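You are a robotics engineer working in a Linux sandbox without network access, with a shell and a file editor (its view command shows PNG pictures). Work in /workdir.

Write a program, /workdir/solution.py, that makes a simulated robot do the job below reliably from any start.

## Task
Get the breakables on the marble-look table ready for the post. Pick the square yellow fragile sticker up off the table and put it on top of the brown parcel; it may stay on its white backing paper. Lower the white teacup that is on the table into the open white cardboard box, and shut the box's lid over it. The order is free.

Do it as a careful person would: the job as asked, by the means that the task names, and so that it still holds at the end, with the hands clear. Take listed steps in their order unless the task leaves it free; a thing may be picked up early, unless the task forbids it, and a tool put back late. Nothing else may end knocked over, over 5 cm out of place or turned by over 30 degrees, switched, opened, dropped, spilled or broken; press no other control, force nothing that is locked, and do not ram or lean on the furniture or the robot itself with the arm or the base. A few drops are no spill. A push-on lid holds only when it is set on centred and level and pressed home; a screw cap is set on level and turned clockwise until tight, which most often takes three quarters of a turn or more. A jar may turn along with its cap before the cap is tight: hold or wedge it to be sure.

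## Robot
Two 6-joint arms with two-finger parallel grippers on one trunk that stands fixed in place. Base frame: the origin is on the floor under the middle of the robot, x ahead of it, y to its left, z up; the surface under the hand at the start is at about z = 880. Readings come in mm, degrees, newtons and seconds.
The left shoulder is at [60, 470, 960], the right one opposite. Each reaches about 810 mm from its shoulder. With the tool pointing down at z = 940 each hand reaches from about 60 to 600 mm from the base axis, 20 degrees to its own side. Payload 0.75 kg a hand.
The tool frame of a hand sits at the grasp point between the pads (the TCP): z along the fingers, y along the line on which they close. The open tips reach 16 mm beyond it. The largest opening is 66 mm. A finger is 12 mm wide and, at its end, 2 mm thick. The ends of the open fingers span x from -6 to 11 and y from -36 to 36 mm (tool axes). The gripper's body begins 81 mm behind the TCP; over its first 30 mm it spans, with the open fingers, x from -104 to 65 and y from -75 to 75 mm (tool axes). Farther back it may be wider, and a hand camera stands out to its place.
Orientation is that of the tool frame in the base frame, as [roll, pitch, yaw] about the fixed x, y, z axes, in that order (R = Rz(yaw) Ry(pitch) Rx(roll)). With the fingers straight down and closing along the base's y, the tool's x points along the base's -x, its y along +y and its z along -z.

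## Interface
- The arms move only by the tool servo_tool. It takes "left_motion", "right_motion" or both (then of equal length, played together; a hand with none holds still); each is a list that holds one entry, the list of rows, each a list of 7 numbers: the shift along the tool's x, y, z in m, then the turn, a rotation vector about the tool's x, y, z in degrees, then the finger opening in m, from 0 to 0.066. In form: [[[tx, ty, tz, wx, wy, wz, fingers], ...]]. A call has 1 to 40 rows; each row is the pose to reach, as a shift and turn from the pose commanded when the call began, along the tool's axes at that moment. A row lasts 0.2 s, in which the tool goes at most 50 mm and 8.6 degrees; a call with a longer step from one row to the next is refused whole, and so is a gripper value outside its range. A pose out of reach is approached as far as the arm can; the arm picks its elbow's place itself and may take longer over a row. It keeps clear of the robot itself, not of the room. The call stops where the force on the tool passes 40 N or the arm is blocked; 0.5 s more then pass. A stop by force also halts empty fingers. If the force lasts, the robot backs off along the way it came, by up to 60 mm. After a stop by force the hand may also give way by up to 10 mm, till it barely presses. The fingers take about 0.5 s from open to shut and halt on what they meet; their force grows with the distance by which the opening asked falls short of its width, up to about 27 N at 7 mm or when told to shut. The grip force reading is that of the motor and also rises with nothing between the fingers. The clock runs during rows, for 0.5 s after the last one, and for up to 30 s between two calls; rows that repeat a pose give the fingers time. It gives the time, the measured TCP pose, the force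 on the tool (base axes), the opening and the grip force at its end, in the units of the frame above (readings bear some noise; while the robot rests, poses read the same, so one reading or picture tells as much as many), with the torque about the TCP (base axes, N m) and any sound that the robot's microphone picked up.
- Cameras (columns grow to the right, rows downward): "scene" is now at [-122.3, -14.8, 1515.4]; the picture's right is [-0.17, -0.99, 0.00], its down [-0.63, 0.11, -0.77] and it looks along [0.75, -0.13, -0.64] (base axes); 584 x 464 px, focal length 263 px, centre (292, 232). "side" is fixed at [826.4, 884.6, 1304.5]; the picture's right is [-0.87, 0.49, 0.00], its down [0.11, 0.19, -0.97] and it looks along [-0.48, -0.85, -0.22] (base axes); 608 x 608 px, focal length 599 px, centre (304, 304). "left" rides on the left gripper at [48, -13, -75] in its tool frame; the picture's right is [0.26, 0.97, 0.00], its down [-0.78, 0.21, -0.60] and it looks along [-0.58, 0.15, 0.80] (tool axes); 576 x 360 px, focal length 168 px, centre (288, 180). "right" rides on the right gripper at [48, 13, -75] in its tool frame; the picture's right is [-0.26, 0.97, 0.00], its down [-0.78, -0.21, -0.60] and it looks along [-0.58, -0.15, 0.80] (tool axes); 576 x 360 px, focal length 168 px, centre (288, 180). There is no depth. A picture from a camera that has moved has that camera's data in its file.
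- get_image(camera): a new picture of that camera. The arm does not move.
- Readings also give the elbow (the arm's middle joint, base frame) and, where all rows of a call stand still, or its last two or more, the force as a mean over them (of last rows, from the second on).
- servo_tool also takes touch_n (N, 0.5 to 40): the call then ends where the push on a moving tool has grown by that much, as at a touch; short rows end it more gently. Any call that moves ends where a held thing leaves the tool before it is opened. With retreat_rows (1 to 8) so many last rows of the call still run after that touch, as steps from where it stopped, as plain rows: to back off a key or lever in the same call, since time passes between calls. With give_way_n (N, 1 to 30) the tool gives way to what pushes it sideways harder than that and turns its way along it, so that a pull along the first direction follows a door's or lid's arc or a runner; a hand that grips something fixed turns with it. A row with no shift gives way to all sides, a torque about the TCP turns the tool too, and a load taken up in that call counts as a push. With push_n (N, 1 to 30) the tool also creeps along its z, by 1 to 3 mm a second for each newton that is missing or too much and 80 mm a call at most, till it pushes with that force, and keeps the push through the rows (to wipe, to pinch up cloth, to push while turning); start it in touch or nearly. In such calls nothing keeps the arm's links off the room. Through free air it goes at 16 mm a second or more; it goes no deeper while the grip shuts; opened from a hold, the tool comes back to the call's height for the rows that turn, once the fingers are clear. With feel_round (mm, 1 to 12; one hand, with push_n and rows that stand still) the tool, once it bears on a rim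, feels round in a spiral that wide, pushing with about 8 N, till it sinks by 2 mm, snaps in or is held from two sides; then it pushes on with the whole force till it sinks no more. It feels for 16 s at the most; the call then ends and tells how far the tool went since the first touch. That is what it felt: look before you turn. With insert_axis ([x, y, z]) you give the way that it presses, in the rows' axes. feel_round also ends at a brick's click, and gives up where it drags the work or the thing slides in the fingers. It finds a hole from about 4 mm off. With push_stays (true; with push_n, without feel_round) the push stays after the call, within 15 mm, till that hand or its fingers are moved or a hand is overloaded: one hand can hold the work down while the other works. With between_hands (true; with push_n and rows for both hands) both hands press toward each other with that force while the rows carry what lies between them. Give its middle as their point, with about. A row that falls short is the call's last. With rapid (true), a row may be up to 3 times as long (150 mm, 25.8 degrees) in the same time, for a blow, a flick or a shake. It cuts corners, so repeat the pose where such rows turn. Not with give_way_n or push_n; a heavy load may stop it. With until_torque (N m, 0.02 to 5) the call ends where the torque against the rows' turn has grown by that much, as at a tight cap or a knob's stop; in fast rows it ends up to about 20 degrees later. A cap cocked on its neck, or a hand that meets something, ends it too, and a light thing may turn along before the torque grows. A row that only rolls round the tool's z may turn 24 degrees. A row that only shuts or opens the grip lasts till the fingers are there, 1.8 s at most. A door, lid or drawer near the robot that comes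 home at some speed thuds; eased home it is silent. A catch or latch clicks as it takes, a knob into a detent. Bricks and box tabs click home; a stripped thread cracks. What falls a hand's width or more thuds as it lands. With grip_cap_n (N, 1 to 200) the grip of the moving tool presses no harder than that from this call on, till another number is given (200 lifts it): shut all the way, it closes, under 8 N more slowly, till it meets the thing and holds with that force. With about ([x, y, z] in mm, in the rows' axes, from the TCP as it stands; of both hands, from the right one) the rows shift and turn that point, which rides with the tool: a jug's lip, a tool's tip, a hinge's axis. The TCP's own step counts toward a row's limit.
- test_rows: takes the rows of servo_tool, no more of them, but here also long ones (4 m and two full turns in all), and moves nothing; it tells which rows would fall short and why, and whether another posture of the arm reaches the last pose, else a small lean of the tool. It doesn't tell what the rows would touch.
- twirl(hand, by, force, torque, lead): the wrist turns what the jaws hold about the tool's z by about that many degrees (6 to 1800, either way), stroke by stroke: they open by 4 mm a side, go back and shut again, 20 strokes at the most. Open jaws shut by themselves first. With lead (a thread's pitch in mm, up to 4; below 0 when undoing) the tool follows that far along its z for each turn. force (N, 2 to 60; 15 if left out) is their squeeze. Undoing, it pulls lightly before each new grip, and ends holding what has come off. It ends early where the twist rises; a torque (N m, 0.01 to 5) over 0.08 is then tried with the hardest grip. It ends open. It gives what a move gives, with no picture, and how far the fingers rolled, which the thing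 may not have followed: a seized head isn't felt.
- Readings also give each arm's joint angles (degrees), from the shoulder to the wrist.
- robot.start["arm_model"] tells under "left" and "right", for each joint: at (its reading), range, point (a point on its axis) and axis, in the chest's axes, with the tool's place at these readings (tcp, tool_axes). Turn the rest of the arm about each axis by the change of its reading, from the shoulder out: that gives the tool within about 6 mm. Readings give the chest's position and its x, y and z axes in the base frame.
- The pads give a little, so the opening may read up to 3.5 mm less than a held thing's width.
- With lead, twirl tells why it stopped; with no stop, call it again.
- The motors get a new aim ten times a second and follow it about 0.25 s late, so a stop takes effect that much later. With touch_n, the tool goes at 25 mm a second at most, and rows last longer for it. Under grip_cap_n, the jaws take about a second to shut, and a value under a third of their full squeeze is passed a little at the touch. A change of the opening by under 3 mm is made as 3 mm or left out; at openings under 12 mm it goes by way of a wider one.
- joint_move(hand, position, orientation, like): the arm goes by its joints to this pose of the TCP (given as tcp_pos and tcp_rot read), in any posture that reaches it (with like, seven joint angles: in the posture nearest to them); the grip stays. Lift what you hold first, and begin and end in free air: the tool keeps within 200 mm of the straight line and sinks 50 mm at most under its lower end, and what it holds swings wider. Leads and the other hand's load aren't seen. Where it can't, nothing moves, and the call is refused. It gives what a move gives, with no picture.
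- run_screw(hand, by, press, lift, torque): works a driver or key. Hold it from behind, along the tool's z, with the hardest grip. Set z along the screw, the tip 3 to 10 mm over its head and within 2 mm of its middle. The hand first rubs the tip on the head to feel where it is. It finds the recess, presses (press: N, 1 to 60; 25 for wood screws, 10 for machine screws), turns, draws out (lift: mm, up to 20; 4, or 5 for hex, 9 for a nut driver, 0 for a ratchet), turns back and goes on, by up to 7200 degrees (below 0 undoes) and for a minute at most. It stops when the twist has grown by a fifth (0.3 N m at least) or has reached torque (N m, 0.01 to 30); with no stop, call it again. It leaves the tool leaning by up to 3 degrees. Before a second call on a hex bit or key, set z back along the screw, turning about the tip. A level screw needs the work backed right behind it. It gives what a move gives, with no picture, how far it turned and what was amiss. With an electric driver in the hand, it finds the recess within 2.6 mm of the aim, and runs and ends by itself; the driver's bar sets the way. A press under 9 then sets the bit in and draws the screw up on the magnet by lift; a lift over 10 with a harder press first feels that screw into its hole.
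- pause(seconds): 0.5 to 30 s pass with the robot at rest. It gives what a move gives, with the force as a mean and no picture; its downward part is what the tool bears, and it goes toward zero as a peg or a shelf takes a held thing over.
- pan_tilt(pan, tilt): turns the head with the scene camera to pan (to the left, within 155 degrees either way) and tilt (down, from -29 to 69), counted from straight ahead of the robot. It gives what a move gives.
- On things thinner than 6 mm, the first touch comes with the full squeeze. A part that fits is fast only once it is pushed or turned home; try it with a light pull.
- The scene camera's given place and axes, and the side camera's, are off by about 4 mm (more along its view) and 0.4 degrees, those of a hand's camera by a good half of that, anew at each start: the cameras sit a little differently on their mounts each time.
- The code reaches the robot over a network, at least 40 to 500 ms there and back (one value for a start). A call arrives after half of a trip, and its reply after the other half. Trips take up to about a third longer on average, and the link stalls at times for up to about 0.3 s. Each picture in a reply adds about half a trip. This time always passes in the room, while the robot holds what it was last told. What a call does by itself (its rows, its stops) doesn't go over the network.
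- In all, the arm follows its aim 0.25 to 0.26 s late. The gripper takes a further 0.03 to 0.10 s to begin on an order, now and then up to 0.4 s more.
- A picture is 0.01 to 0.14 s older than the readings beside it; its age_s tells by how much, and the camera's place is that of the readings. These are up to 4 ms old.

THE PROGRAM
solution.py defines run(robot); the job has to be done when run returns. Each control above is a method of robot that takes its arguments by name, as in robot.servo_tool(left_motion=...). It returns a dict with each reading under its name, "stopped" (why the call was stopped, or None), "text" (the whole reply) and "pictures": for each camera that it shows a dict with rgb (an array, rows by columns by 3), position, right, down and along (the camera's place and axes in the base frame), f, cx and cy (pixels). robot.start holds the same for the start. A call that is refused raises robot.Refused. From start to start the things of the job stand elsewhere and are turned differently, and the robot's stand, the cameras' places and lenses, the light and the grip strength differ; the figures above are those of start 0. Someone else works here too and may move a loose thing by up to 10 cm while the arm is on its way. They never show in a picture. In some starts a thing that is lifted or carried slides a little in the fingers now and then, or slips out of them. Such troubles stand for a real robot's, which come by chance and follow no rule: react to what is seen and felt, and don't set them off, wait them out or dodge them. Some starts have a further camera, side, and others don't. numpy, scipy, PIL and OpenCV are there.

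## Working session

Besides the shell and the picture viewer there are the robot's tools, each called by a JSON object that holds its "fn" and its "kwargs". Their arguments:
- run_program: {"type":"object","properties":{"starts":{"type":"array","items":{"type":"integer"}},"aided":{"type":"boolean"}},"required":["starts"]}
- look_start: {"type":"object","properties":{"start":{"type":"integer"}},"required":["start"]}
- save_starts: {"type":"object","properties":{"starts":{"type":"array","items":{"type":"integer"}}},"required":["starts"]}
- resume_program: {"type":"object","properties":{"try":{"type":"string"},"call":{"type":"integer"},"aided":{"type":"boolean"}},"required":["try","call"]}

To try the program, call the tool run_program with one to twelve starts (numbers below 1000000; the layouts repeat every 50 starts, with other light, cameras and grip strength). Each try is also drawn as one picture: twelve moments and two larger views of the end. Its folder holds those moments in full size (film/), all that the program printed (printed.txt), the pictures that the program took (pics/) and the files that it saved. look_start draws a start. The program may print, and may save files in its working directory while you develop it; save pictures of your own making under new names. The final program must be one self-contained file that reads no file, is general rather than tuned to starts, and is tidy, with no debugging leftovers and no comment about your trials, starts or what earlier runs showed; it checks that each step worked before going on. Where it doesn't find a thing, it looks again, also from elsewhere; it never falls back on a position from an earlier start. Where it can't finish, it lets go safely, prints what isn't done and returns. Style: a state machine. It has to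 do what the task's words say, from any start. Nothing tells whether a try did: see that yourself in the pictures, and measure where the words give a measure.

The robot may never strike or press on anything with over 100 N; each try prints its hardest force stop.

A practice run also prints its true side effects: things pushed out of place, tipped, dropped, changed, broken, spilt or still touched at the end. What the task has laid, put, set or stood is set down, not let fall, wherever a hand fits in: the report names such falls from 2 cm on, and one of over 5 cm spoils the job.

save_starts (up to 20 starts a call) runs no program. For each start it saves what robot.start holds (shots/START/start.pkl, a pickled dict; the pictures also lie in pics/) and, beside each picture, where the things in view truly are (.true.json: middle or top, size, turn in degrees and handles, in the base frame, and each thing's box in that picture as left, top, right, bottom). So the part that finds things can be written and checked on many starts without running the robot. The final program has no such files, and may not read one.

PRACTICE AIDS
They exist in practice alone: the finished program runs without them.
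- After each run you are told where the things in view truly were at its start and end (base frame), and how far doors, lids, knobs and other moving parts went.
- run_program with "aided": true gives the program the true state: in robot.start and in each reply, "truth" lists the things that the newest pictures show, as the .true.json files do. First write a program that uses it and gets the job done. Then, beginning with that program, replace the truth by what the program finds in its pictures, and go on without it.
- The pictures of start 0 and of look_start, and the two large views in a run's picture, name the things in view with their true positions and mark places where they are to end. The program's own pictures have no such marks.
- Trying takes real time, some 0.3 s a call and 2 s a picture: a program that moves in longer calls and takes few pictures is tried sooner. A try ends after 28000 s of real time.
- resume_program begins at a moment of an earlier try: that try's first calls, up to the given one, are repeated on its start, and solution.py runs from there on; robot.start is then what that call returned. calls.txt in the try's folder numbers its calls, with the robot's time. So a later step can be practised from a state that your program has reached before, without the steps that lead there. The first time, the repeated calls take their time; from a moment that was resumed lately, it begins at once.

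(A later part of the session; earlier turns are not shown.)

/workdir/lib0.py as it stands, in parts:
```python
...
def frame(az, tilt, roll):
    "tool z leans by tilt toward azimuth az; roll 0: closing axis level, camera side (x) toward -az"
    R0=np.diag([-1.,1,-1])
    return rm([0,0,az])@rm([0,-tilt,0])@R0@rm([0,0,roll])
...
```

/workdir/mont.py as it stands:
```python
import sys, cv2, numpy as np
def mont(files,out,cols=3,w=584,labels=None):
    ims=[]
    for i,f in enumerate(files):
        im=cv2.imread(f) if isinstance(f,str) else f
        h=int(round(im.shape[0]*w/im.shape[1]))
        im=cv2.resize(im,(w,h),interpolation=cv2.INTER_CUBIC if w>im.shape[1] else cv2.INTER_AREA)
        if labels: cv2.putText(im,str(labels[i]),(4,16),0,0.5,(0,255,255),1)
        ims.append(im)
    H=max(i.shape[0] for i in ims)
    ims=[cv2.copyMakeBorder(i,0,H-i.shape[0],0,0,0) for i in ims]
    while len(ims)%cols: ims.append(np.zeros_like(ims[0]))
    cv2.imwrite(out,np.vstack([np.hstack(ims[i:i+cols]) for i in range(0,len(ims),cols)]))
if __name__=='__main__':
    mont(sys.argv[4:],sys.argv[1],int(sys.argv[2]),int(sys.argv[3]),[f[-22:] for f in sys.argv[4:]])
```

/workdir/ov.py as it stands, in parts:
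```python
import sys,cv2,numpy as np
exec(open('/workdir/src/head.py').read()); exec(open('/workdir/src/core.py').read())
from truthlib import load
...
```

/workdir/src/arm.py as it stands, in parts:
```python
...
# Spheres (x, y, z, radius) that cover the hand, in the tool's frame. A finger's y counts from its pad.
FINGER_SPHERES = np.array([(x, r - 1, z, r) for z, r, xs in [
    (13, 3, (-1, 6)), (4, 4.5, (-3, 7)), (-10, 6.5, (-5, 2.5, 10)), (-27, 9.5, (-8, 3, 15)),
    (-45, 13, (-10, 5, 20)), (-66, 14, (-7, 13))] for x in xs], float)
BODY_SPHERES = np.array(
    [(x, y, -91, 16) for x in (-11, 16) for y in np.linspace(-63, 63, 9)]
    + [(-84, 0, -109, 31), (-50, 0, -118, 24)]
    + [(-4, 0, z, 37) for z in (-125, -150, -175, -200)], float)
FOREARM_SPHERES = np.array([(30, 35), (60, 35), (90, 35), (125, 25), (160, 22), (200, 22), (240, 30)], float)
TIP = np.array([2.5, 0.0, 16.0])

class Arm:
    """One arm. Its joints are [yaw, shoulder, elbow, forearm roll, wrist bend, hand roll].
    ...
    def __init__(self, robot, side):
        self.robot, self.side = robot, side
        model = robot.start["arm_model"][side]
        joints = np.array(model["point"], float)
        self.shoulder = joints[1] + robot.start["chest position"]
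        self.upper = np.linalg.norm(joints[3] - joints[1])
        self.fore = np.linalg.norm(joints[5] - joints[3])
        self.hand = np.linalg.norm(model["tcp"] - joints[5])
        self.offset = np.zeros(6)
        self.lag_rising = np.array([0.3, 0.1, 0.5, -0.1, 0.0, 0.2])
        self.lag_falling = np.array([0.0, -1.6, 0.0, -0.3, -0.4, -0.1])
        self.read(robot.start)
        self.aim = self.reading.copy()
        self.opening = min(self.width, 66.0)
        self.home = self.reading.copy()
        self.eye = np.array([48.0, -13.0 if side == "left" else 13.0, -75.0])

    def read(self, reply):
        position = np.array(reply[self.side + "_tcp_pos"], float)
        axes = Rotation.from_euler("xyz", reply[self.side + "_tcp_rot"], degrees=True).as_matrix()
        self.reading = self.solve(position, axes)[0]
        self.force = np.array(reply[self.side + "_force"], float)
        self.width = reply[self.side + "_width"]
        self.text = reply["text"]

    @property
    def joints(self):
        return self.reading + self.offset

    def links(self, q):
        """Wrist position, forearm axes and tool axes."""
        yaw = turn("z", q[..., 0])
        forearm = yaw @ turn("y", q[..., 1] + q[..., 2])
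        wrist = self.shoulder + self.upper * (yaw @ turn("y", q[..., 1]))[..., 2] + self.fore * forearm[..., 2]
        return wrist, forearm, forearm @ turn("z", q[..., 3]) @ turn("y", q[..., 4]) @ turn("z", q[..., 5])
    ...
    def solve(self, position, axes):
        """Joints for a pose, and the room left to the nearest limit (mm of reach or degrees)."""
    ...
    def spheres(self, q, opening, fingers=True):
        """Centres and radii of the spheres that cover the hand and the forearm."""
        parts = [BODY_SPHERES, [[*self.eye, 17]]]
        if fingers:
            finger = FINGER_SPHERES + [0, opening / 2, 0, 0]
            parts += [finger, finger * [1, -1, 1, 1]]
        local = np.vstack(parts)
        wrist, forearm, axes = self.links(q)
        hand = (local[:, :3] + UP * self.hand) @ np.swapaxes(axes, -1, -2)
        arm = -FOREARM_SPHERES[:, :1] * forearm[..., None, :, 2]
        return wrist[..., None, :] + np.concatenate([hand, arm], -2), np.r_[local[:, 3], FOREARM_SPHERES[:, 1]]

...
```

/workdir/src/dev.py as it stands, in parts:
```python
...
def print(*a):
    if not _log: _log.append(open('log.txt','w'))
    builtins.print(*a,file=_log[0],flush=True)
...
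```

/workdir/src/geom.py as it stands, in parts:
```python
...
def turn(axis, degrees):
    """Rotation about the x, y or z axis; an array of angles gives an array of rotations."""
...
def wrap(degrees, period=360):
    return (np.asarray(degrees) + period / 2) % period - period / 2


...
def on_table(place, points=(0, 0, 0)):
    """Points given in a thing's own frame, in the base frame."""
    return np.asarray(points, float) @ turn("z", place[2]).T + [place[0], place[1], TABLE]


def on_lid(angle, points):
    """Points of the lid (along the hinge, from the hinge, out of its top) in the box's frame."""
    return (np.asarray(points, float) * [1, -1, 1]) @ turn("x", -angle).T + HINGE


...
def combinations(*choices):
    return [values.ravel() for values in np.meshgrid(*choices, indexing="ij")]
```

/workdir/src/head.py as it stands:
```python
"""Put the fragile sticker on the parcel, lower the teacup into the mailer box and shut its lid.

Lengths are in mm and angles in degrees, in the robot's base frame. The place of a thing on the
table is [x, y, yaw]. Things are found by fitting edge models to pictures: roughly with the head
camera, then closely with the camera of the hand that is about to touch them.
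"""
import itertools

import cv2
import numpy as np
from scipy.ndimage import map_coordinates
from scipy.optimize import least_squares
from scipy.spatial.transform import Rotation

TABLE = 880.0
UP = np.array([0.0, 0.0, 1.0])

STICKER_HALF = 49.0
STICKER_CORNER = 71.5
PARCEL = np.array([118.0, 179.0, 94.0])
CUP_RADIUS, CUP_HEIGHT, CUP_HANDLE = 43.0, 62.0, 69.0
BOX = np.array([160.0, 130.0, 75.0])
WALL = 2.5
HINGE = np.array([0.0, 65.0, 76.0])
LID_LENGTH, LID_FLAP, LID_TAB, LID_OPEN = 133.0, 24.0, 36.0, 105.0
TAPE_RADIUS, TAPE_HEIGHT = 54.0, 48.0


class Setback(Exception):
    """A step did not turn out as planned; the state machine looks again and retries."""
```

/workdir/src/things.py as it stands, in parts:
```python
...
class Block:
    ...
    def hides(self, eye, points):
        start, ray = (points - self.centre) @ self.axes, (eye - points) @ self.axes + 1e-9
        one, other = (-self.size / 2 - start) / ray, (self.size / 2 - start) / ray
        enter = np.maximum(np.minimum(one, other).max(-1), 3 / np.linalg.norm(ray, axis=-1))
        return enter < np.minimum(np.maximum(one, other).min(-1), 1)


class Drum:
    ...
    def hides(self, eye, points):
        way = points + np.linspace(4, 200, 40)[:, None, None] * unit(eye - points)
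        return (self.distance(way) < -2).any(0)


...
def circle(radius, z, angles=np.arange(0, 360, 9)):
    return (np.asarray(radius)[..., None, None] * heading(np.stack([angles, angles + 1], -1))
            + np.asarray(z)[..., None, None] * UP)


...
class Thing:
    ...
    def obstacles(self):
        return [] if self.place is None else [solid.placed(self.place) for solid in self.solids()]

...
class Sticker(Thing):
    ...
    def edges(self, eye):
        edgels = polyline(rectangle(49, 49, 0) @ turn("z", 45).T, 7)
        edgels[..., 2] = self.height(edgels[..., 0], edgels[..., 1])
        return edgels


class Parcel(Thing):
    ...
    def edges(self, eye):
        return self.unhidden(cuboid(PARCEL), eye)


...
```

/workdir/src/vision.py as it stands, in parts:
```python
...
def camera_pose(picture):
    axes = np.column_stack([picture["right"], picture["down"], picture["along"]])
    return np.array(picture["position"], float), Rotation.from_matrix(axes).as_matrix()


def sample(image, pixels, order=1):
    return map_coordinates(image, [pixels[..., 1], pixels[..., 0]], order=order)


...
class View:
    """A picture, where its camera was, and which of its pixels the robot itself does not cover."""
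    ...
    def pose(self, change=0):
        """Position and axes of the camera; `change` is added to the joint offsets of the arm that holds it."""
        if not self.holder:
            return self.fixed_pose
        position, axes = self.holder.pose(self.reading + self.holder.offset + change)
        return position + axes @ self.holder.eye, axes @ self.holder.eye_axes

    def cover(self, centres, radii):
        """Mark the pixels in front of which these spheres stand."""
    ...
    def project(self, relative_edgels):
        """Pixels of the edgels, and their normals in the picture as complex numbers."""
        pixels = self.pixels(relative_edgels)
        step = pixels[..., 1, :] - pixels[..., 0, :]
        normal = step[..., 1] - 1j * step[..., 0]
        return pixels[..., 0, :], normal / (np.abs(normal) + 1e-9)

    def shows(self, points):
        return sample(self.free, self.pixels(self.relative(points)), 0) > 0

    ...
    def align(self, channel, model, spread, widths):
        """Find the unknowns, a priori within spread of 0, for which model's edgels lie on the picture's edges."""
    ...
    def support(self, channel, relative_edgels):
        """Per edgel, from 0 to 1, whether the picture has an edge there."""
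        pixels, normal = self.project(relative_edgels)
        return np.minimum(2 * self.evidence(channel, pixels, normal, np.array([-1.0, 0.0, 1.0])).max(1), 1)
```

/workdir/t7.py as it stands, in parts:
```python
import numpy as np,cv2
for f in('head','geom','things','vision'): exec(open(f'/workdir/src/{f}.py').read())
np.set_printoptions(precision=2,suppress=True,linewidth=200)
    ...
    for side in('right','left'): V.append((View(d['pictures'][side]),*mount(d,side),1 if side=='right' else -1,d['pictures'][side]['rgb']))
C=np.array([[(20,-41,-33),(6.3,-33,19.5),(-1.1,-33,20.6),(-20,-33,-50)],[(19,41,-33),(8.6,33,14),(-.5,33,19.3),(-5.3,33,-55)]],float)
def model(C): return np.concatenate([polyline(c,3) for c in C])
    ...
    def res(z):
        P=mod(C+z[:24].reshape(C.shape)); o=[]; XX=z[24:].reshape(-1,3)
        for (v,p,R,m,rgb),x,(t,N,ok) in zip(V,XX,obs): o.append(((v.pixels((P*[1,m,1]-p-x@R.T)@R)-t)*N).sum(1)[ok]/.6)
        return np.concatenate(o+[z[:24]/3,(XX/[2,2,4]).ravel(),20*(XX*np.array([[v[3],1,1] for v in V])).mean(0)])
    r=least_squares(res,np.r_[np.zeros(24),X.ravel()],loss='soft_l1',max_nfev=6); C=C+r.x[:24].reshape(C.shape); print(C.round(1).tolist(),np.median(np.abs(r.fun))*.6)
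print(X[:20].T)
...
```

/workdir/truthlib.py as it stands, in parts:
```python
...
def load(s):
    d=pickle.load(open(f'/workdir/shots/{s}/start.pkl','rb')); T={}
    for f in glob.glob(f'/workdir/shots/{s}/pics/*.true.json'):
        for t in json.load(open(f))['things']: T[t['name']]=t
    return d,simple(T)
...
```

View /workdir/tmp/a.png

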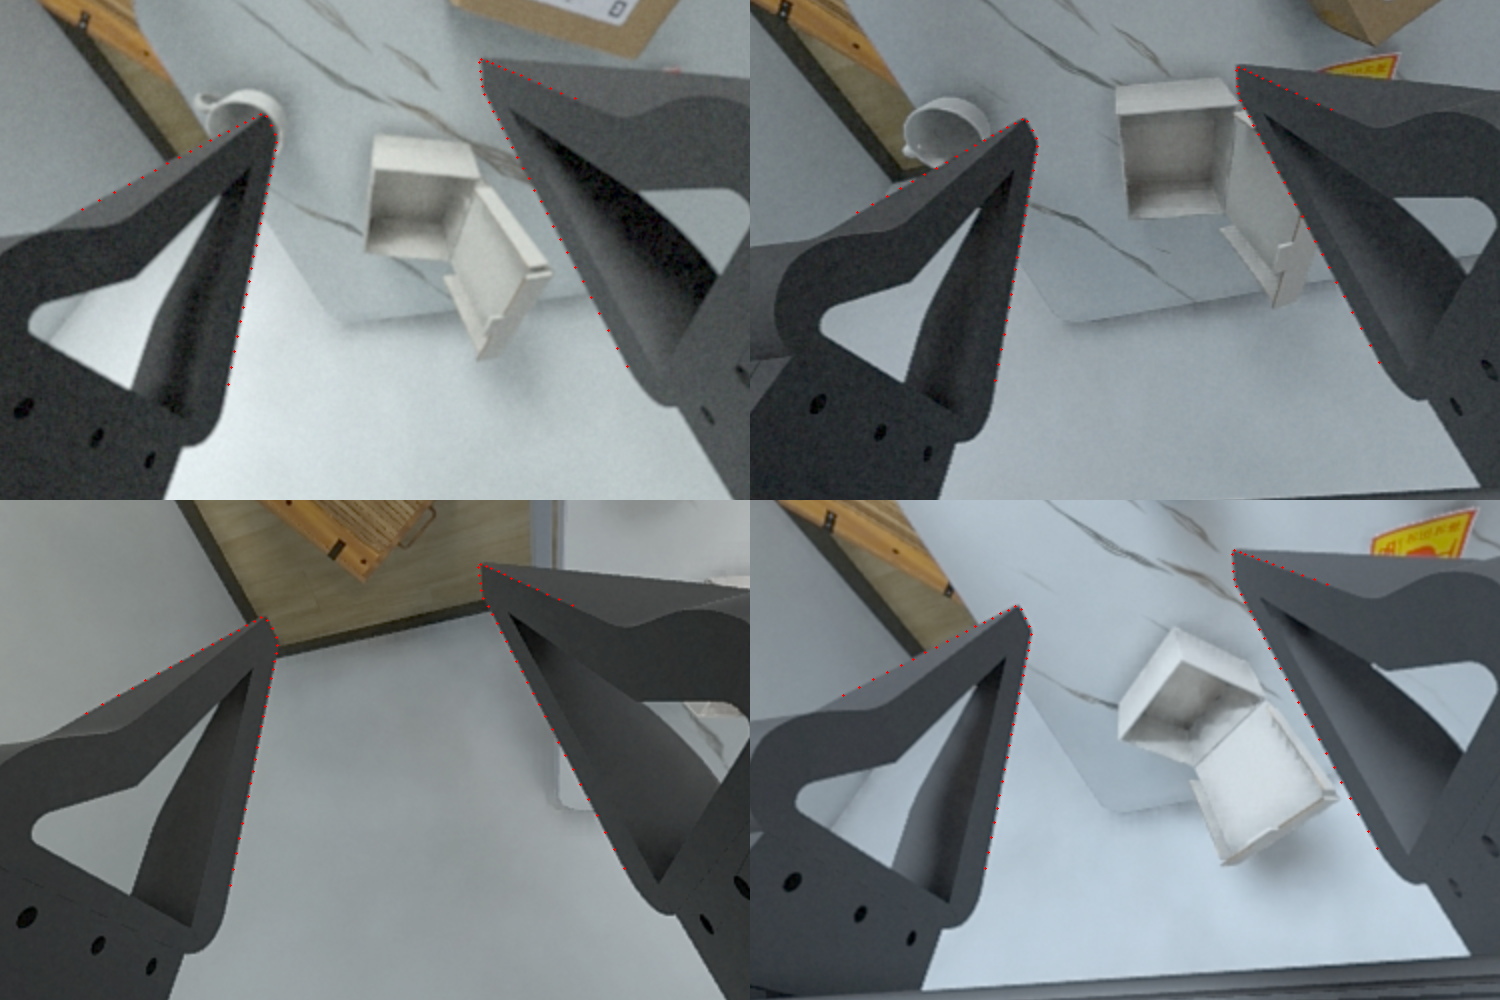

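```bash
cd /workdir && python3 - <<'EOF'
s=open('t7.py').read()
s=s.replace("C=np.array([[(20,-41,-33),(6.3,-33,19.5),(-1.1,-33,20.6),(-20,-33,-50)],[(19,41,-33),(8.6,33,14),(-.5,33,19.3),(-5.3,33,-55)]],float)","C=np.array([[(18.6,-52.5,-32),(9.3,-32,14),(0.2,-32,13),(-23.3,-38,-49)],[(18.6,52.5,-32),(9.3,32,14),(0.2,32,13),(-23.3,38,-49)]],float)")
s=s.replace("o+[z[:24]/3,","o+[z[:24]/3,30*((C+z[:24].reshape(C.shape))[0]*[1,-1,1]-(C+z[:24].reshape(C.shape))[1]).ravel(),")
s=s.replace("max_nfev=6","max_nfev=15")
open('t7.py','w').write(s)
EOF
time python3 t7.py
```

```text
0 mean [-0.44  0.06  0.01] [0.59 0.32 1.14] std [1.68 1.59 2.68] supp 0.9548997975338139 0.8916668991700254
[[[17.6, -55.0, -31.3], [8.2, -33.0, 16.1], [-1.5, -32.8, 15.2], [-24.3, -39.1, -48.2]], [[17.6, 55.0, -31.3], [8.5, 33.1, 16.1], [-1.5, 32.8, 15.2], [-24.3, 39.1, -48.2]]] 0.11184188934567162
1 mean [-0.14  0.15 -0.66] [0.29 0.44 0.49] std [1.65 1.64 2.74] supp 0.9584060844230153 0.8888920624908012
[[[17.4, -56.2, -30.9], [7.8, -33.5, 17.6], [-2.2, -33.3, 17.0], [-25.4, -39.7, -47.7]], [[17.4, 56.2, -30.9], [8.1, 33.6, 17.6], [-2.1, 33.3, 17.0], [-25.4, 39.7, -47.7]]] 0.11106496674247689
2 mean [ 0.02 -0.14 -0.56] [0.14 0.15 0.6 ] std [1.66 1.66 2.78] supp 0.9566630777418126 0.9037452470819329
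[[[17.2, -56.4, -30.7], [7.7, -33.6, 17.9], [-2.3, -33.4, 17.3], [-25.6, -39.8, -47.5]], [[17.2, 56.5, -30.7], [8.0, 33.7, 17.9], [-2.3, 33.4, 17.3], [-25.6, 39.8, -47.5]]] 0.11310236412448713
3 mean [ 0.06 -0.14 -0.58] [0.1  0.15 0.6 ] std [1.66 1.67 2.79] supp 0.9561171761353687 0.9016603142455971
[[[17.2, -56.5, -30.7], [7.7, -33.7, 17.9], [-2.3, -33.4, 17.3], [-25.6, -39.8, -47.5]], [[17.2, 56.5, -30.6], [8.0, 33.7, 17.9], [-2.3, 33.5, 17.3], [-25.6, 39.8, -47.5]]] 0.10963664705121809
[[ 0.9   0.44  1.11 -0.22  2.35 -0.33 -3.    1.73 -3.04  1.43 -0.65 -3.12 -0.37 -2.56  1.86  1.97 -1.27  1.69 -2.4   1.25]
 [-2.52 -1.01  0.33  3.37  0.87 -1.4  -1.97 -0.94 -2.81  0.01  3.52  1.91 -0.2  -0.08  3.54  0.91 -1.28  2.32 -0.63  0.88]
 [ 3.09 -2.    4.9   2.06 -1.14  2.18  1.37  0.45 -0.25 -1.16 -1.44 -2.04 -2.    0.41  1.34  4.78 -0.58 -0.9  -3.35 -0.62]]
real	0m22.241s
user	0m29.101s
sys	0m0.628s
```

View /workdir/tmp/a.png

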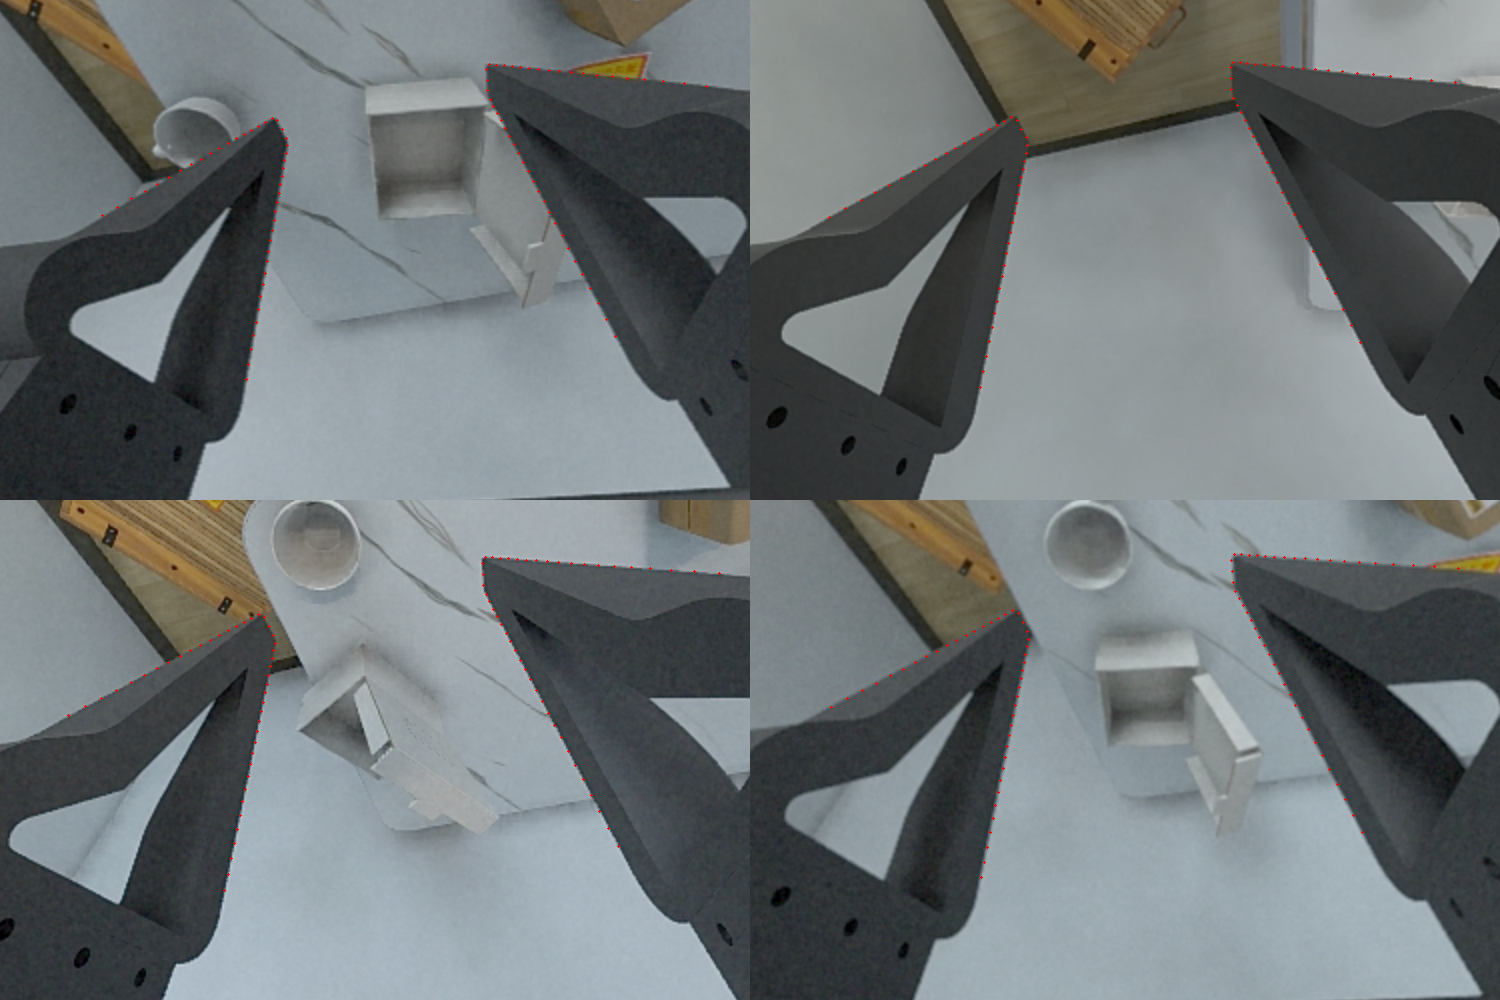

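```bash
cd /workdir && python3 - <<'EOF'
s=open('src/arm.py').read()
a=s.index('FINGER_SPHERES = '); b=s.index('BODY_SPHERES')
s=s[:a]+'''FINGER_SPHERES = np.array([(x, r - 1, z, r) for z, r, xs in [
    (14, 3, (0, 5.5)), (5, 4.5, (-2, 7)), (-9, 7, (-4, 2.5, 9)), (-27, 11.5, (-7, 2.5, 12)),
    (-47, 15, (-11, 2.5, 16)), (-68, 15, (-9, 14))] for x in xs], float)
'''+s[b:]
s=s.replace("TIP = np.array([2.5, 0.0, 16.0])","FINGER_OUTLINE = np.array([(17.2, 23.5, -30.7), (7.8, 0.6, 17.9), (-2.3, 0.4, 17.3), (-25.6, 6.8, -47.5)])\nTIP = np.array([2.5, 0.0, 16.0])")
s=s.replace('''        self.eye = np.array([48.0, -13.0 if side == "left" else 13.0, -75.0])
''','''        self.load = np.zeros((0, 4))
        position, axes = self.pose()
        eye, eye_axes = camera_pose(robot.start["pictures"][side])
        self.stated_eye, self.eye_axes = (eye - position) @ axes, axes.T @ eye_axes
        self.eye = self.stated_eye
''')
s=s.replace('''    @property
    def joints(self):''','''    def reading_at(self, eye, eye_axes):
        """The joint readings that go with the stated pose of the hand's camera."""
        axes = eye_axes @ self.eye_axes.T
        return self.solve(eye - axes @ self.stated_eye, axes)[0]

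    @property
    def joints(self):''')
s=s.replace("parts = [BODY_SPHERES, [[*self.eye, 17]]]","parts = [BODY_SPHERES, [[*self.eye, 17]], self.load]")
open('src/arm.py','w').write(s)
EOF
cat > src/world.py <<'EOF'
class Sighting:
    """A thing's model fitted to one view, starting from a guess of its place."""

    def __init__(self, view, thing, guess, others, widths=(3, 1.5, 0.8)):
        self.view, self.thing, self.others = view, thing, others
        self.place, self.change = np.array(guess, float), np.zeros(6)
        self.turn_and_shift = [25, 25, 12 if thing.period > 1 else 1e-3]

    def edgels(self):
        eye = self.view.pose(self.change)[0]
        edgels = self.thing.edges(in_frame(self.place, eye))
        points = on_table(self.place, edgels[:, 0])
        seen = self.view.shows(points, self.change)
        for obstacle in self.others:
            seen &= ~obstacle.hides(eye, points)
        return edgels[seen], seen.mean()

    def fit(self, widths):
        edgels, _ = self.edgels()
        if len(edgels) > 8:
            spread = self.turn_and_shift + list(self.view.holder.doubt if self.view.holder else [])
            place = self.place

            def model(x):
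                return self.view.relative(on_table(place + x[:3], edgels), x[3:])

            x = self.view.align(self.thing.channel, model, spread, widths)
            self.place, self.change = place + x[:3], x[3:] if self.view.holder else self.change
        return self.judge()

    def judge(self):
        edgels, self.share = self.edgels()
        self.support = 0
        if len(edgels) > 8:
            self.support = self.view.support(self.thing.channel, self.view.relative(on_table(self.place, edgels), self.change)).mean()
        self.score = self.support * self.share / (self.share + 0.15) * 1.15
        return self


def guesses(view, thing, low, high, count):
    """The places between two corners on the table at which the thing's edges and colour fit best."""
    eye, axes = view.pose()
    distance = np.linalg.norm(on_table([*(low + high) / 2, 0]) - eye)
    step = 5.0 if thing.period == 1 else 7.0
    field = view.fields[thing.channel] * view.free
    field = gaussian_filter(field, 0.5 * step * view.focal / distance).astype(np.complex64)
    right_colour = (view.warmth > thing.warmth[0]) & (view.warmth < thing.warmth[1]) & (view.grey > 0.2)
    colour = np.where(view.free > 0, right_colour, 0.4).astype(np.float32)
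    patch = step * np.arange(-int(distance / 9 / step), int(distance / 9 / step) + 1)
    shifts = np.column_stack(combinations(patch, patch, 0))
    size = np.array(colour.shape[::-1]) - 1

    def spread_out(relative):
        pixels = view.pixels((relative + (shifts @ axes)[:, None]).astype(np.float32))
        columns, rows = np.clip(pixels + 0.5, 0, size).astype(int).T
        return rows.T, columns.T

    found = []
    centres = [np.arange(a + patch[-1], b + patch[-1], len(patch) * step) for a, b in zip(low, high)]
    for x, y, yaw in zip(*combinations(*centres, np.arange(0, thing.period, thing.yaw_step))):
        place = np.array([x, y, yaw])
        coloured = colour[spread_out(view.relative(on_table(place, thing.spots)))].mean(1)
        if coloured.max() > 0.3:
            relative = view.relative(on_table(place, thing.edges(in_frame(place, eye))))
            relative = relative[::max(len(relative) // 40, 1)]
            score = (field[spread_out(relative[:, 0])] @ np.conj(view.project(relative)[1]) ** 2).real
            score *= np.minimum(coloured + 0.2, 1) / len(relative)
            found += [(score[i], *(place + shifts[i])) for i in np.argsort(-score)[:12]]
    best = []
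    for _, *place in sorted(found, reverse=True):
        if all(np.hypot(*(place - b)[:2]) > 18 or abs(wrap(place[2] - b[2], thing.period)) > 15 for b in best):
            best.append(np.array(place))
            if len(best) == count:
                break
    return best


EOF
python3 - <<'EOF'
s=open('/workdir/src/geom.py').read()
s=s.replace('''def on_lid(''','''def in_frame(place, points):
    """Points of the base frame, in a thing's own frame."""
    return (points - on_table(place)) @ turn("z", place[2])


def on_lid(''')
open('/workdir/src/geom.py','w').write(s)
s=open('/workdir/src/head.py').read()
s=s.replace('import map_coordinates','import gaussian_filter, map_coordinates')
open('/workdir/src/head.py','w').write(s)
s=open('/workdir/src/vision.py').read()
s=s.replace('''    def shows(self, points):
        return sample(self.free, self.pixels(self.relative(points)), 0) > 0''','''    def shows(self, points, change=0):
        return sample(self.free, self.pixels(self.relative(points, change)), 0) > 0''')
open('/workdir/src/vision.py','w').write(s)
s=open('/workdir/src/arm.py').read()
s=s.replace('''        self.offset = np.zeros(6)
''','''        self.offset = np.zeros(6)
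        self.doubt = np.array([1.0, 1.5, 1.5, 2.5, 2.0, 2.5])
''')
open('/workdir/src/arm.py','w').write(s)
EOF
cat > devlib.py <<'EOF'
import numpy as np,cv2,time,sys,pickle,glob,json
for f in('head','geom','things','arm','vision','world'): exec(open(f'/workdir/src/{f}.py').read())
np.set_printoptions(precision=1,suppress=True,linewidth=200)
from truthlib import load
from mont import mont
class Fake:
    def __init__(s,d): s.start=d
def arms_of(d):
    r=Fake(d); return [Arm(r,'left'),Arm(r,'right')]
def view_of(d,cam,arms):
    h={a.side:a for a in arms}.get(cam); v=View(d['pictures'][cam],h)
    for a in arms: v.cover(*a.spheres(a.joints,a.width))
    return v
def draw(pic,sights,c=None,half=200,w=480,free=None):
    v=sights[0].view; c=on_table(sights[0].place,(0,0,50)) if c is None else c
    rel=v.relative(c); uv=v.pixels(rel); k=w/(2*half*v.focal/rel[2]); M=np.array([[k,0,w/2-k*uv[0]],[0,k,w/2-k*uv[1]]])
    im=cv2.warpAffine(pic['rgb'][...,::-1],M,(w,w),flags=cv2.INTER_CUBIC); im=np.clip(255*(im/np.percentile(im,99.5))**.8,0,255).astype(np.uint8)
    fr=cv2.warpAffine(v.free,M,(w,w))<.5; im[fr]=im[fr]*.7+[60,0,0]
    for s,col in zip(sights,[(0,0,255),(0,200,0),(255,0,255),(0,255,255),(255,255,0)]):
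        e,_=s.edgels()
        for u in (v.pixels(v.relative(on_table(s.place,e[:,0]),s.change))-uv)*k+w/2: cv2.circle(im,tuple(u.round().astype(int)),1,col,-1)
    return im
KINDS={'box':Box,'cup':Cup,'parcel':Parcel,'sticker':Sticker,'tape':Tape}
EOF
cat > t8.py <<'EOF'
from devlib import *
names=sys.argv[1].split(','); cam=sys.argv[2]; ims=[];lab=[]
for n in names:
  t0=time.time()
  for s in range(40):
    d,T=load(s); arms=arms_of(d); v=view_of(d,cam,arms); th=KINDS[n]()
    if n not in T: continue
    tr=np.r_[T[n],0][:3]; oth=[]
    for m in('box','parcel'):
        if m!=n and n in('sticker','cup','tape'): o=KINDS[m](); o.place=T[m]; oth+=o.obstacles()
    G=guesses(v,th,np.array([190,-650.]),np.array([850,650.]),8)
    S=[Sighting(v,th,g,oth).fit((2,1)) for g in G]
    ok=[np.hypot(*(x.place-tr)[:2])<20 and abs(wrap(x.place[2]-tr[2],th.period))<8 for x in S]
    good=max([(x.score,x.share) for x,o in zip(S,ok) if o],default=(0,0)); bad=max([x.score for x,o in zip(S,ok) if not o],default=0)
    b=max(S,key=lambda x:x.score); e=b.place-tr; e[2]=wrap(e[2],th.period)
    print(n,s,'rank',ok.index(True) if any(ok) else '-','good %.2f share %.2f'%good,'bad %.2f'%bad,e,'' if good[0]>bad+.1 else '<<<<')
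    if good[0]<bad+.1: ims.append(draw(d['pictures'][cam],[Sighting(v,th,tr,oth),b])); lab.append(f'{n} {s}')
  print('time',(time.time()-t0)/40)
if ims: mont(ims[:12],'tmp/a.png',4,480,lab[:12])
EOF
OMP_NUM_THREADS=1 python3 t8.py box scene
```

```text
box 0 rank 3 good 0.69 share 0.75 bad 0.49 [11.4  1.3  0.3] 
box 1 rank 0 good 0.78 share 1.00 bad 0.57 [-12.3  -3.4  -0.4] 
box 2 rank 0 good 0.83 share 1.00 bad 0.53 [-5.   2.4  0.6] 
box 3 rank 0 good 0.74 share 0.77 bad 0.48 [10.2  2.8  0.4] 
box 4 rank 0 good 0.73 share 0.86 bad 0.58 [3.1 0.5 0. ] 
box 5 rank 0 good 0.78 share 1.00 bad 0.68 [ 5.1  0.9 -0.5] 
box 6 rank 0 good 0.86 share 1.00 bad 0.43 [-4.8 -1.4  0.4] 
box 7 rank - good 0.00 share 0.00 bad 0.55 [-48.8 526.5   9.1] <<<<
box 8 rank 0 good 0.67 share 0.82 bad 0.56 [-9.2  1.6  0.3] 
box 9 rank 0 good 0.80 share 0.97 bad 0.58 [0.1 0.9 0. ] 
box 10 rank 0 good 0.80 share 0.89 bad 0.63 [-0.8  2.3 -0. ] 
box 11 rank 2 good 0.76 share 0.66 bad 0.47 [ 6.6 -7.2 -1.1] 
box 12 rank 0 good 0.89 share 1.00 bad 0.54 [14.8 -2.6  0.6] 
box 13 rank 0 good 0.70 share 1.00 bad 0.53 [ 9.1 -0.4 -0.7] 
box 14 rank 0 good 0.72 share 0.70 bad 0.46 [ 7.  -2.7  0.1] 
box 15 rank 0 good 0.89 share 1.00 bad 0.74 [ 9.5 -1.2 -0.1] 
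box 16 rank 0 good 0.80 share 1.00 bad 0.59 [ 6.1 -2.5  0.2] 
box 17 rank 0 good 0.77 share 1.00 bad 0.54 [-9.7  1.7 -1.5] 
box 18 rank 0 good 0.74 share 0.99 bad 0.47 [ 4.3 -0.8  1.1] 
box 19 rank 0 good 0.83 share 1.00 bad 0.47 [-2.3  3.5 -0.1] 
box 20 rank 0 good 0.81 share 0.87 bad 0.68 [-4.3 -2.4  0.2] 
box 21 rank 0 good 0.80 share 1.00 bad 0.54 [-3.6  2.6  0.2] 
box 22 rank 0 good 0.81 share 0.94 bad 0.54 [ 4.6  0.6 -0.5] 
box 23 rank 0 good 0.81 share 1.00 bad 0.52 [ 0.5  0.4 -0.7] 
box 24 rank 0 good 0.94 share 1.00 bad 0.67 [  2.8 -10.7  -0.4] 
box 25 rank 0 good 0.89 share 0.90 bad 0.59 [ 0.  -3.  -0.9] 
box 26 rank 0 good 0.63 share 0.87 bad 0.62 [13.4 12.1  6.1] <<<<
box 27 rank 0 good 0.83 share 1.00 bad 0.60 [1.5 0.5 0.3] 
box 28 rank 0 good 0.75 share 0.84 bad 0.57 [-7.8  3.2  0.8] 
box 29 rank 0 good 0.93 share 1.00 bad 0.73 [ 4.5 -2.4  0.9] 
box 30 rank 0 good 0.83 share 0.93 bad 0.62 [ 5.7 -3.3  0. ] 
box 31 rank 0 good 0.75 share 0.86 bad 0.57 [ 6.5 -6.1  0.3] 
box 32 rank 0 good 0.85 share 0.84 bad 0.58 [ -0.9 -15.2  -1. ] 
box 33 rank 0 good 0.88 share 1.00 bad 0.63 [-6.9  2.6  1.7] 
box 34 rank 0 good 0.82 share 0.93 bad 0.60 [  4.4 -10.3  -0.1] 
box 35 rank - good 0.00 share 0.00 bad 0.77 [21.5  2.9  0.3] <<<<
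box 36 rank 0 good 0.84 share 0.96 bad 0.72 [-9.   5.1  0.8] 
box 37 rank 0 good 0.82 share 0.82 bad 0.71 [ 3.3 -4.4 -1.3] 
box 38 rank 0 good 0.80 share 0.95 bad 0.51 [8.2 0.9 0.8] 
box 39 rank 0 good 0.69 share 0.72 bad 0.49 [1.3 0.5 0.9] 
time 4.6324497044086455
```

View /workdir/tmp/a.png

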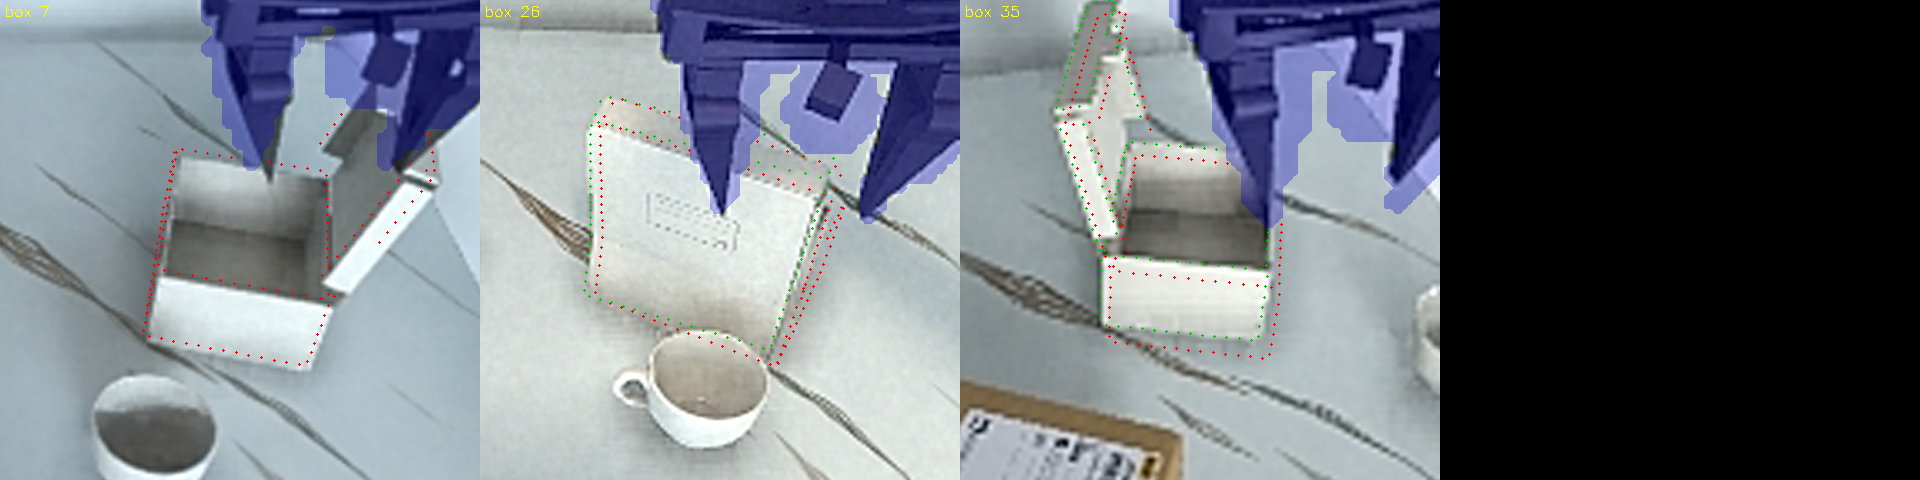

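```bash
cd /workdir && (OMP_NUM_THREADS=1 python3 t8.py cup scene > tmp/cup.txt; cp tmp/a.png tmp/c.png) & cd /workdir; sed 's#tmp/a.png#tmp/b.png#' t8.py > t8b.py; OMP_NUM_THREADS=1 python3 t8b.py parcel,sticker,tape scene > tmp/oth.txt; wait; paste <(grep cup tmp/cup.txt | cut -c1-68) <(grep parcel tmp/oth.txt| cut -c1-75); paste <(grep sticker tmp/oth.txt | cut -c1-75) <(grep tape tmp/oth.txt| cut -c1-70); grep time tmp/cup.txt tmp/oth.txt
```

```text
cup 0 rank 0 good 0.81 share 1.00 bad 0.47 [10.3  1.4  0. ] 	parcel 0 rank 0 good 0.79 share 1.00 bad 0.63 [15.1  2.6 -0.2] 
cup 1 rank 0 good 0.83 share 1.00 bad 0.43 [-12.8  -0.7   0. ] 	parcel 1 rank 0 good 0.71 share 1.00 bad 0.64 [-11.6  -4.7   0.7] <<<<
cup 2 rank 0 good 0.78 share 1.00 bad 0.56 [-1.   3.8  0. ] 	parcel 2 rank 0 good 0.75 share 1.00 bad 0.48 [ 2.5  2.1 -1.5] 
cup 3 rank 0 good 0.75 share 1.00 bad 0.56 [9.7 5.  0. ] 	parcel 3 rank 0 good 0.82 share 1.00 bad 0.65 [13.2  5.2  0.3] 
cup 4 rank 0 good 0.74 share 1.00 bad 0.41 [3.9 1.6 0. ] 	parcel 4 rank 0 good 0.74 share 1.00 bad 0.58 [8.  3.7 3.1] 
cup 5 rank 0 good 0.85 share 1.00 bad 0.68 [ 1.6  2.1 -0. ] 	parcel 5 rank 0 good 0.78 share 1.00 bad 0.71 [7.8 3.3 0.3] <<<<
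cup 6 rank 0 good 0.87 share 1.00 bad 0.72 [-2.2 -1.1 -0. ] 	parcel 6 rank 0 good 0.69 share 1.00 bad 0.62 [-0.6 -6.  -0.3] <<<<
cup 7 rank 0 good 0.77 share 1.00 bad 0.46 [-5.2 -1.   0. ] 	parcel 7 rank 0 good 0.70 share 1.00 bad 0.54 [-0.3 -5.6  0.4] 
cup 8 rank 0 good 0.78 share 1.00 bad 0.50 [-8.1  2.5  0. ] 	parcel 8 rank 0 good 0.83 share 1.00 bad 0.48 [-7.1  0.3  0.8] 
cup 9 rank 0 good 0.83 share 1.00 bad 0.49 [2.8 4.  0. ] 	parcel 9 rank 0 good 0.68 share 1.00 bad 0.58 [-6.5  3.  -0.4] 
cup 10 rank 0 good 0.76 share 1.00 bad 0.43 [-2.2 -1.7  0. ] 	parcel 10 rank 0 good 0.85 share 1.00 bad 0.60 [-4.5  3.2  1.1] 
cup 11 rank 0 good 0.73 share 1.00 bad 0.47 [ 5.2 -6.7  0. ] 	parcel 11 rank 0 good 0.85 share 1.00 bad 0.77 [-6.8 -5.   0.6] <<<<
cup 12 rank 0 good 0.80 share 1.00 bad 0.72 [11.4 -4.5  0. ] <<<<	parcel 12 rank 0 good 0.79 share 1.00 bad 0.51 [12.9  2.2  0.1] 
cup 13 rank 0 good 0.68 share 1.00 bad 0.44 [ 8.3 -4.   0. ] 	parcel 13 rank 0 good 0.77 share 1.00 bad 0.49 [10.9  3.5  0.8] 
cup 14 rank 0 good 0.77 share 1.00 bad 0.42 [ 7.3 -1.   0. ] 	parcel 14 rank 0 good 0.79 share 1.00 bad 0.61 [10.6 -1.1 -0.6] 
cup 15 rank 0 good 0.80 share 1.00 bad 0.44 [ 4.7 -1.3  0. ] 	parcel 15 rank 0 good 0.69 share 1.00 bad 0.49 [ 4.5  2.3 -0. ] 
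cup 16 rank 0 good 0.75 share 1.00 bad 0.51 [ 5.3 -9.7 -0. ] 	parcel 16 rank 0 good 0.77 share 1.00 bad 0.51 [ 5.8  1.5 -1.7] 
cup 17 rank 0 good 0.74 share 1.00 bad 0.48 [-5.2  3.5  0. ] 	parcel 17 rank 0 good 0.72 share 1.00 bad 0.58 [-3.8 -0.8  0.6] 
cup 18 rank 0 good 0.79 share 1.00 bad 0.66 [ 1.2 -3.6  0. ] 	parcel 18 rank 0 good 0.87 share 1.00 bad 0.67 [-0.1  2.8  0.8] 
cup 19 rank 0 good 0.90 share 1.00 bad 0.53 [-3.6  2.4  0. ] 	parcel 19 rank 0 good 0.84 share 1.00 bad 0.55 [-3.6  5.  -0.5] 
cup 20 rank 0 good 0.77 share 1.00 bad 0.44 [-3.7 -0.   0. ] 	parcel 20 rank 0 good 0.81 share 1.00 bad 0.65 [-1.4  1.3 -0.6] 
cup 21 rank 0 good 0.69 share 1.00 bad 0.42 [-4.   3.6  0. ] 	parcel 21 rank 0 good 0.85 share 1.00 bad 0.65 [1.4 2.5 0.4] 
cup 22 rank 0 good 0.77 share 1.00 bad 0.49 [3.  1.9 0. ] 	parcel 22 rank 0 good 0.82 share 1.00 bad 0.60 [ 5.2  1.5 -0.5] 
cup 23 rank 0 good 0.74 share 1.00 bad 0.46 [-1.2 -0.1  0. ] 	parcel 23 rank 0 good 0.78 share 1.00 bad 0.57 [ 3.2  3.2 -0.7] 
cup 24 rank 0 good 0.75 share 1.00 bad 0.53 [ -1.2 -11.3   0. ] 	parcel 24 rank 0 good 0.81 share 1.00 bad 0.53 [ 4.5 -6.3  0.1] 
cup 25 rank 0 good 0.81 share 1.00 bad 0.53 [ 1.7 -1.8  0. ] 	parcel 25 rank 0 good 0.76 share 1.00 bad 0.38 [-2.5 -1.1 -1.9] 
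cup 26 rank 0 good 0.77 share 1.00 bad 0.48 [ 0.9  9.5 -0. ] 	parcel 26 rank 0 good 0.75 share 1.00 bad 0.49 [ 4.7  8.9 -0.8] 
cup 27 rank 0 good 0.75 share 1.00 bad 0.54 [0.8 1.6 0. ] 	parcel 27 rank 0 good 0.84 share 1.00 bad 0.65 [ 5.4 -0.3  0.4] 
cup 28 rank 0 good 0.87 share 1.00 bad 0.61 [-6.1  2.3  0. ] 	parcel 28 rank 0 good 0.72 share 1.00 bad 0.55 [-9.5 -1.2  1.9] 
cup 29 rank 0 good 0.78 share 1.00 bad 0.48 [ 3.7 -4.2  0. ] 	parcel 29 rank 0 good 0.75 share 1.00 bad 0.68 [ 6.2 -3.2  1.2] <<<<
cup 30 rank 0 good 0.84 share 1.00 bad 0.41 [ 5.  -2.8  0. ] 	parcel 30 rank 0 good 0.86 share 1.00 bad 0.52 [ 5.  -2.   0.6] 
cup 31 rank 0 good 0.74 share 1.00 bad 0.55 [ 2.7 -6.3  0. ] 	parcel 31 rank 0 good 0.86 share 1.00 bad 0.63 [ 6.4 -0.3 -0.3] 
cup 32 rank 0 good 0.88 share 1.00 bad 0.53 [ -4.1 -13.5   0. ] 	parcel 32 rank 0 good 0.85 share 1.00 bad 0.61 [-2.1 -6.5 -0.6] 
cup 33 rank 0 good 0.81 share 1.00 bad 0.48 [-5.1 -2.7  0. ] 	parcel 33 rank 0 good 0.77 share 1.00 bad 0.56 [-8.6 -0.2  1.1] 
cup 34 rank 0 good 0.79 share 1.00 bad 0.44 [ 0.3 -9.9  0. ] 	parcel 34 rank 0 good 0.72 share 1.00 bad 0.55 [ 1.9 -4.7  0.5] 
cup 35 rank - good 0.00 share 0.00 bad 0.75 [21.4 -3.1  0. ] <<<<	parcel 35 rank 0 good 0.84 share 1.00 bad 0.62 [13.9 -1.3  2. ] 
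cup 36 rank 0 good 0.86 share 1.00 bad 0.46 [-8.2  4.4  0. ] 	parcel 36 rank 0 good 0.85 share 1.00 bad 0.63 [-7.8  3.2 -1.5] 
cup 37 rank 0 good 0.82 share 1.00 bad 0.41 [ 2.2 -2.9  0. ] 	parcel 37 rank 0 good 0.83 share 1.00 bad 0.51 [ 2.7 -1.4 -1. ] 
cup 38 rank 0 good 0.75 share 1.00 bad 0.54 [5.6 0.3 0. ] 	parcel 38 rank 0 good 0.88 share 1.00 bad 0.64 [3.9 0.5 1.5] 
cup 39 rank 0 good 0.83 share 1.00 bad 0.52 [ 2.5 -3.3  0. ] 	parcel 39 rank 0 good 0.64 share 1.00 bad 0.48 [ 1.1 -3.1  2.1] 
sticker 0 rank 0 good 0.85 share 0.80 bad 0.88 [  8.4   1.3 -87. ] <<<<	tape 1 rank 0 good 0.87 share 1.00 bad 0.46 [-15.3 -10.4  -0. ] 
sticker 1 rank 0 good 0.86 share 1.00 bad 0.82 [-17.2  -5.1  -0.3] <<<<	tape 13 rank - good 0.00 share 0.00 bad 0.91 [17.7 12.7  0. ] <<<<
sticker 2 rank 0 good 0.85 share 1.00 bad 0.82 [-4.   0.1 -0.5] <<<<	
sticker 3 rank 4 good 0.83 share 0.64 bad 0.64 [ 7.5  4.9 -0.4] 	
sticker 4 rank 0 good 0.79 share 0.70 bad 0.82 [  1.3  -0.8 -85.6] <<<<	
sticker 5 rank 0 good 0.88 share 1.00 bad 0.85 [ 5.7  1.2 -1.1] <<<<	
sticker 6 rank 6 good 0.75 share 0.46 bad 0.77 [ -7.5  -7.8 -82.4] <<<<	
sticker 7 rank 0 good 0.85 share 1.00 bad 0.81 [-8.3 -4.2 -0.6] <<<<	
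sticker 8 rank 0 good 0.86 share 1.00 bad 0.83 [-9.8  1.4 -1.1] <<<<	
sticker 9 rank 0 good 0.85 share 1.00 bad 0.81 [-1.1 -0.9 -0.3] <<<<	
sticker 10 rank 0 good 0.85 share 0.70 bad 0.84 [-5.4  3.9 -0.3] <<<<	
sticker 11 rank 0 good 0.83 share 0.61 bad 0.81 [ 0.8 -5.3 -0.6] <<<<	
sticker 12 rank 0 good 0.88 share 1.00 bad 0.83 [10.9  0.2 -0.2] <<<<	
sticker 13 rank 0 good 0.88 share 0.98 bad 0.86 [10.6  2.3 -0.3] <<<<	
sticker 14 rank 0 good 0.85 share 0.89 bad 0.84 [ 5.7 -2.8 -0.1] <<<<	
sticker 15 rank 2 good 0.79 share 0.57 bad 0.79 [6.  3.4 0.6] <<<<	
sticker 16 rank 0 good 0.80 share 0.77 bad 0.74 [ 2.3 -0.3 -0.1] <<<<	
sticker 17 rank 0 good 0.87 share 0.95 bad 0.84 [-11.7   0.1  -0.9] <<<<	
sticker 18 rank 0 good 0.85 share 1.00 bad 0.84 [-0.9  2.8  0.2] <<<<	
sticker 19 rank 0 good 0.87 share 0.79 bad 0.85 [-5.3  5.  -0.1] <<<<	
sticker 20 rank 0 good 0.84 share 1.00 bad 0.81 [-7.  -1.6 -0.9] <<<<	
sticker 21 rank 0 good 0.84 share 0.82 bad 0.83 [-4.8  3.3 -0.7] <<<<	
sticker 22 rank 3 good 0.81 share 0.68 bad 0.75 [ 5.7  2.8 -0.6] <<<<	
sticker 23 rank 0 good 0.88 share 1.00 bad 0.83 [ 0.9  4.  -0.9] <<<<	
sticker 24 rank 0 good 0.87 share 1.00 bad 0.87 [  2.2 -10.3  -1.1] <<<<	
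sticker 25 rank 1 good 0.84 share 0.84 bad 0.80 [-5.1 -3.3 -0.5] <<<<	
sticker 26 rank 0 good 0.90 share 1.00 bad 0.84 [-0.4  7.  -0.6] <<<<	
sticker 27 rank 5 good 0.74 share 0.43 bad 0.62 [-1.4  0.8 -1.4] 	
sticker 28 rank 0 good 0.86 share 1.00 bad 0.83 [-11.5   2.9  -0.3] <<<<	
sticker 29 rank 0 good 0.81 share 0.73 bad 0.78 [ 0.1 -2.6  0.2] <<<<	
sticker 30 rank 4 good 0.78 share 0.70 bad 0.70 [ 3.8 -2.  -0.4] <<<<	
sticker 31 rank 0 good 0.84 share 0.77 bad 0.81 [ 6.7  0.5 -0.5] <<<<	
sticker 32 rank 0 good 0.87 share 1.00 bad 0.84 [-4.1 -9.6 -0.7] <<<<	
sticker 33 rank 0 good 0.82 share 0.71 bad 0.84 [-17.8   1.8 -88. ] <<<<	
sticker 34 rank 0 good 0.81 share 0.68 bad 0.84 [ -2.2  -5.3 -87.2] <<<<	
sticker 35 rank 0 good 0.86 share 0.98 bad 0.83 [14.1  2.   0.2] <<<<	
sticker 36 rank 0 good 0.85 share 1.00 bad 0.81 [-12.    3.2  -0.4] <<<<	
sticker 37 rank 0 good 0.86 share 1.00 bad 0.84 [ 0.7 -2.7 -0.5] <<<<	
sticker 38 rank 0 good 0.86 share 1.00 bad 0.84 [ 3.5  2.6 -0.1] <<<<	
sticker 39 rank 0 good 0.85 share 0.77 bad 0.80 [-7.4  0.8  0.2] <<<<	
tmp/cup.txt:time 0.18026100397109984
tmp/oth.txt:time 0.9742085874080658
tmp/oth.txt:time 0.43518767356872556
tmp/oth.txt:time 0.03998324871063232
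```

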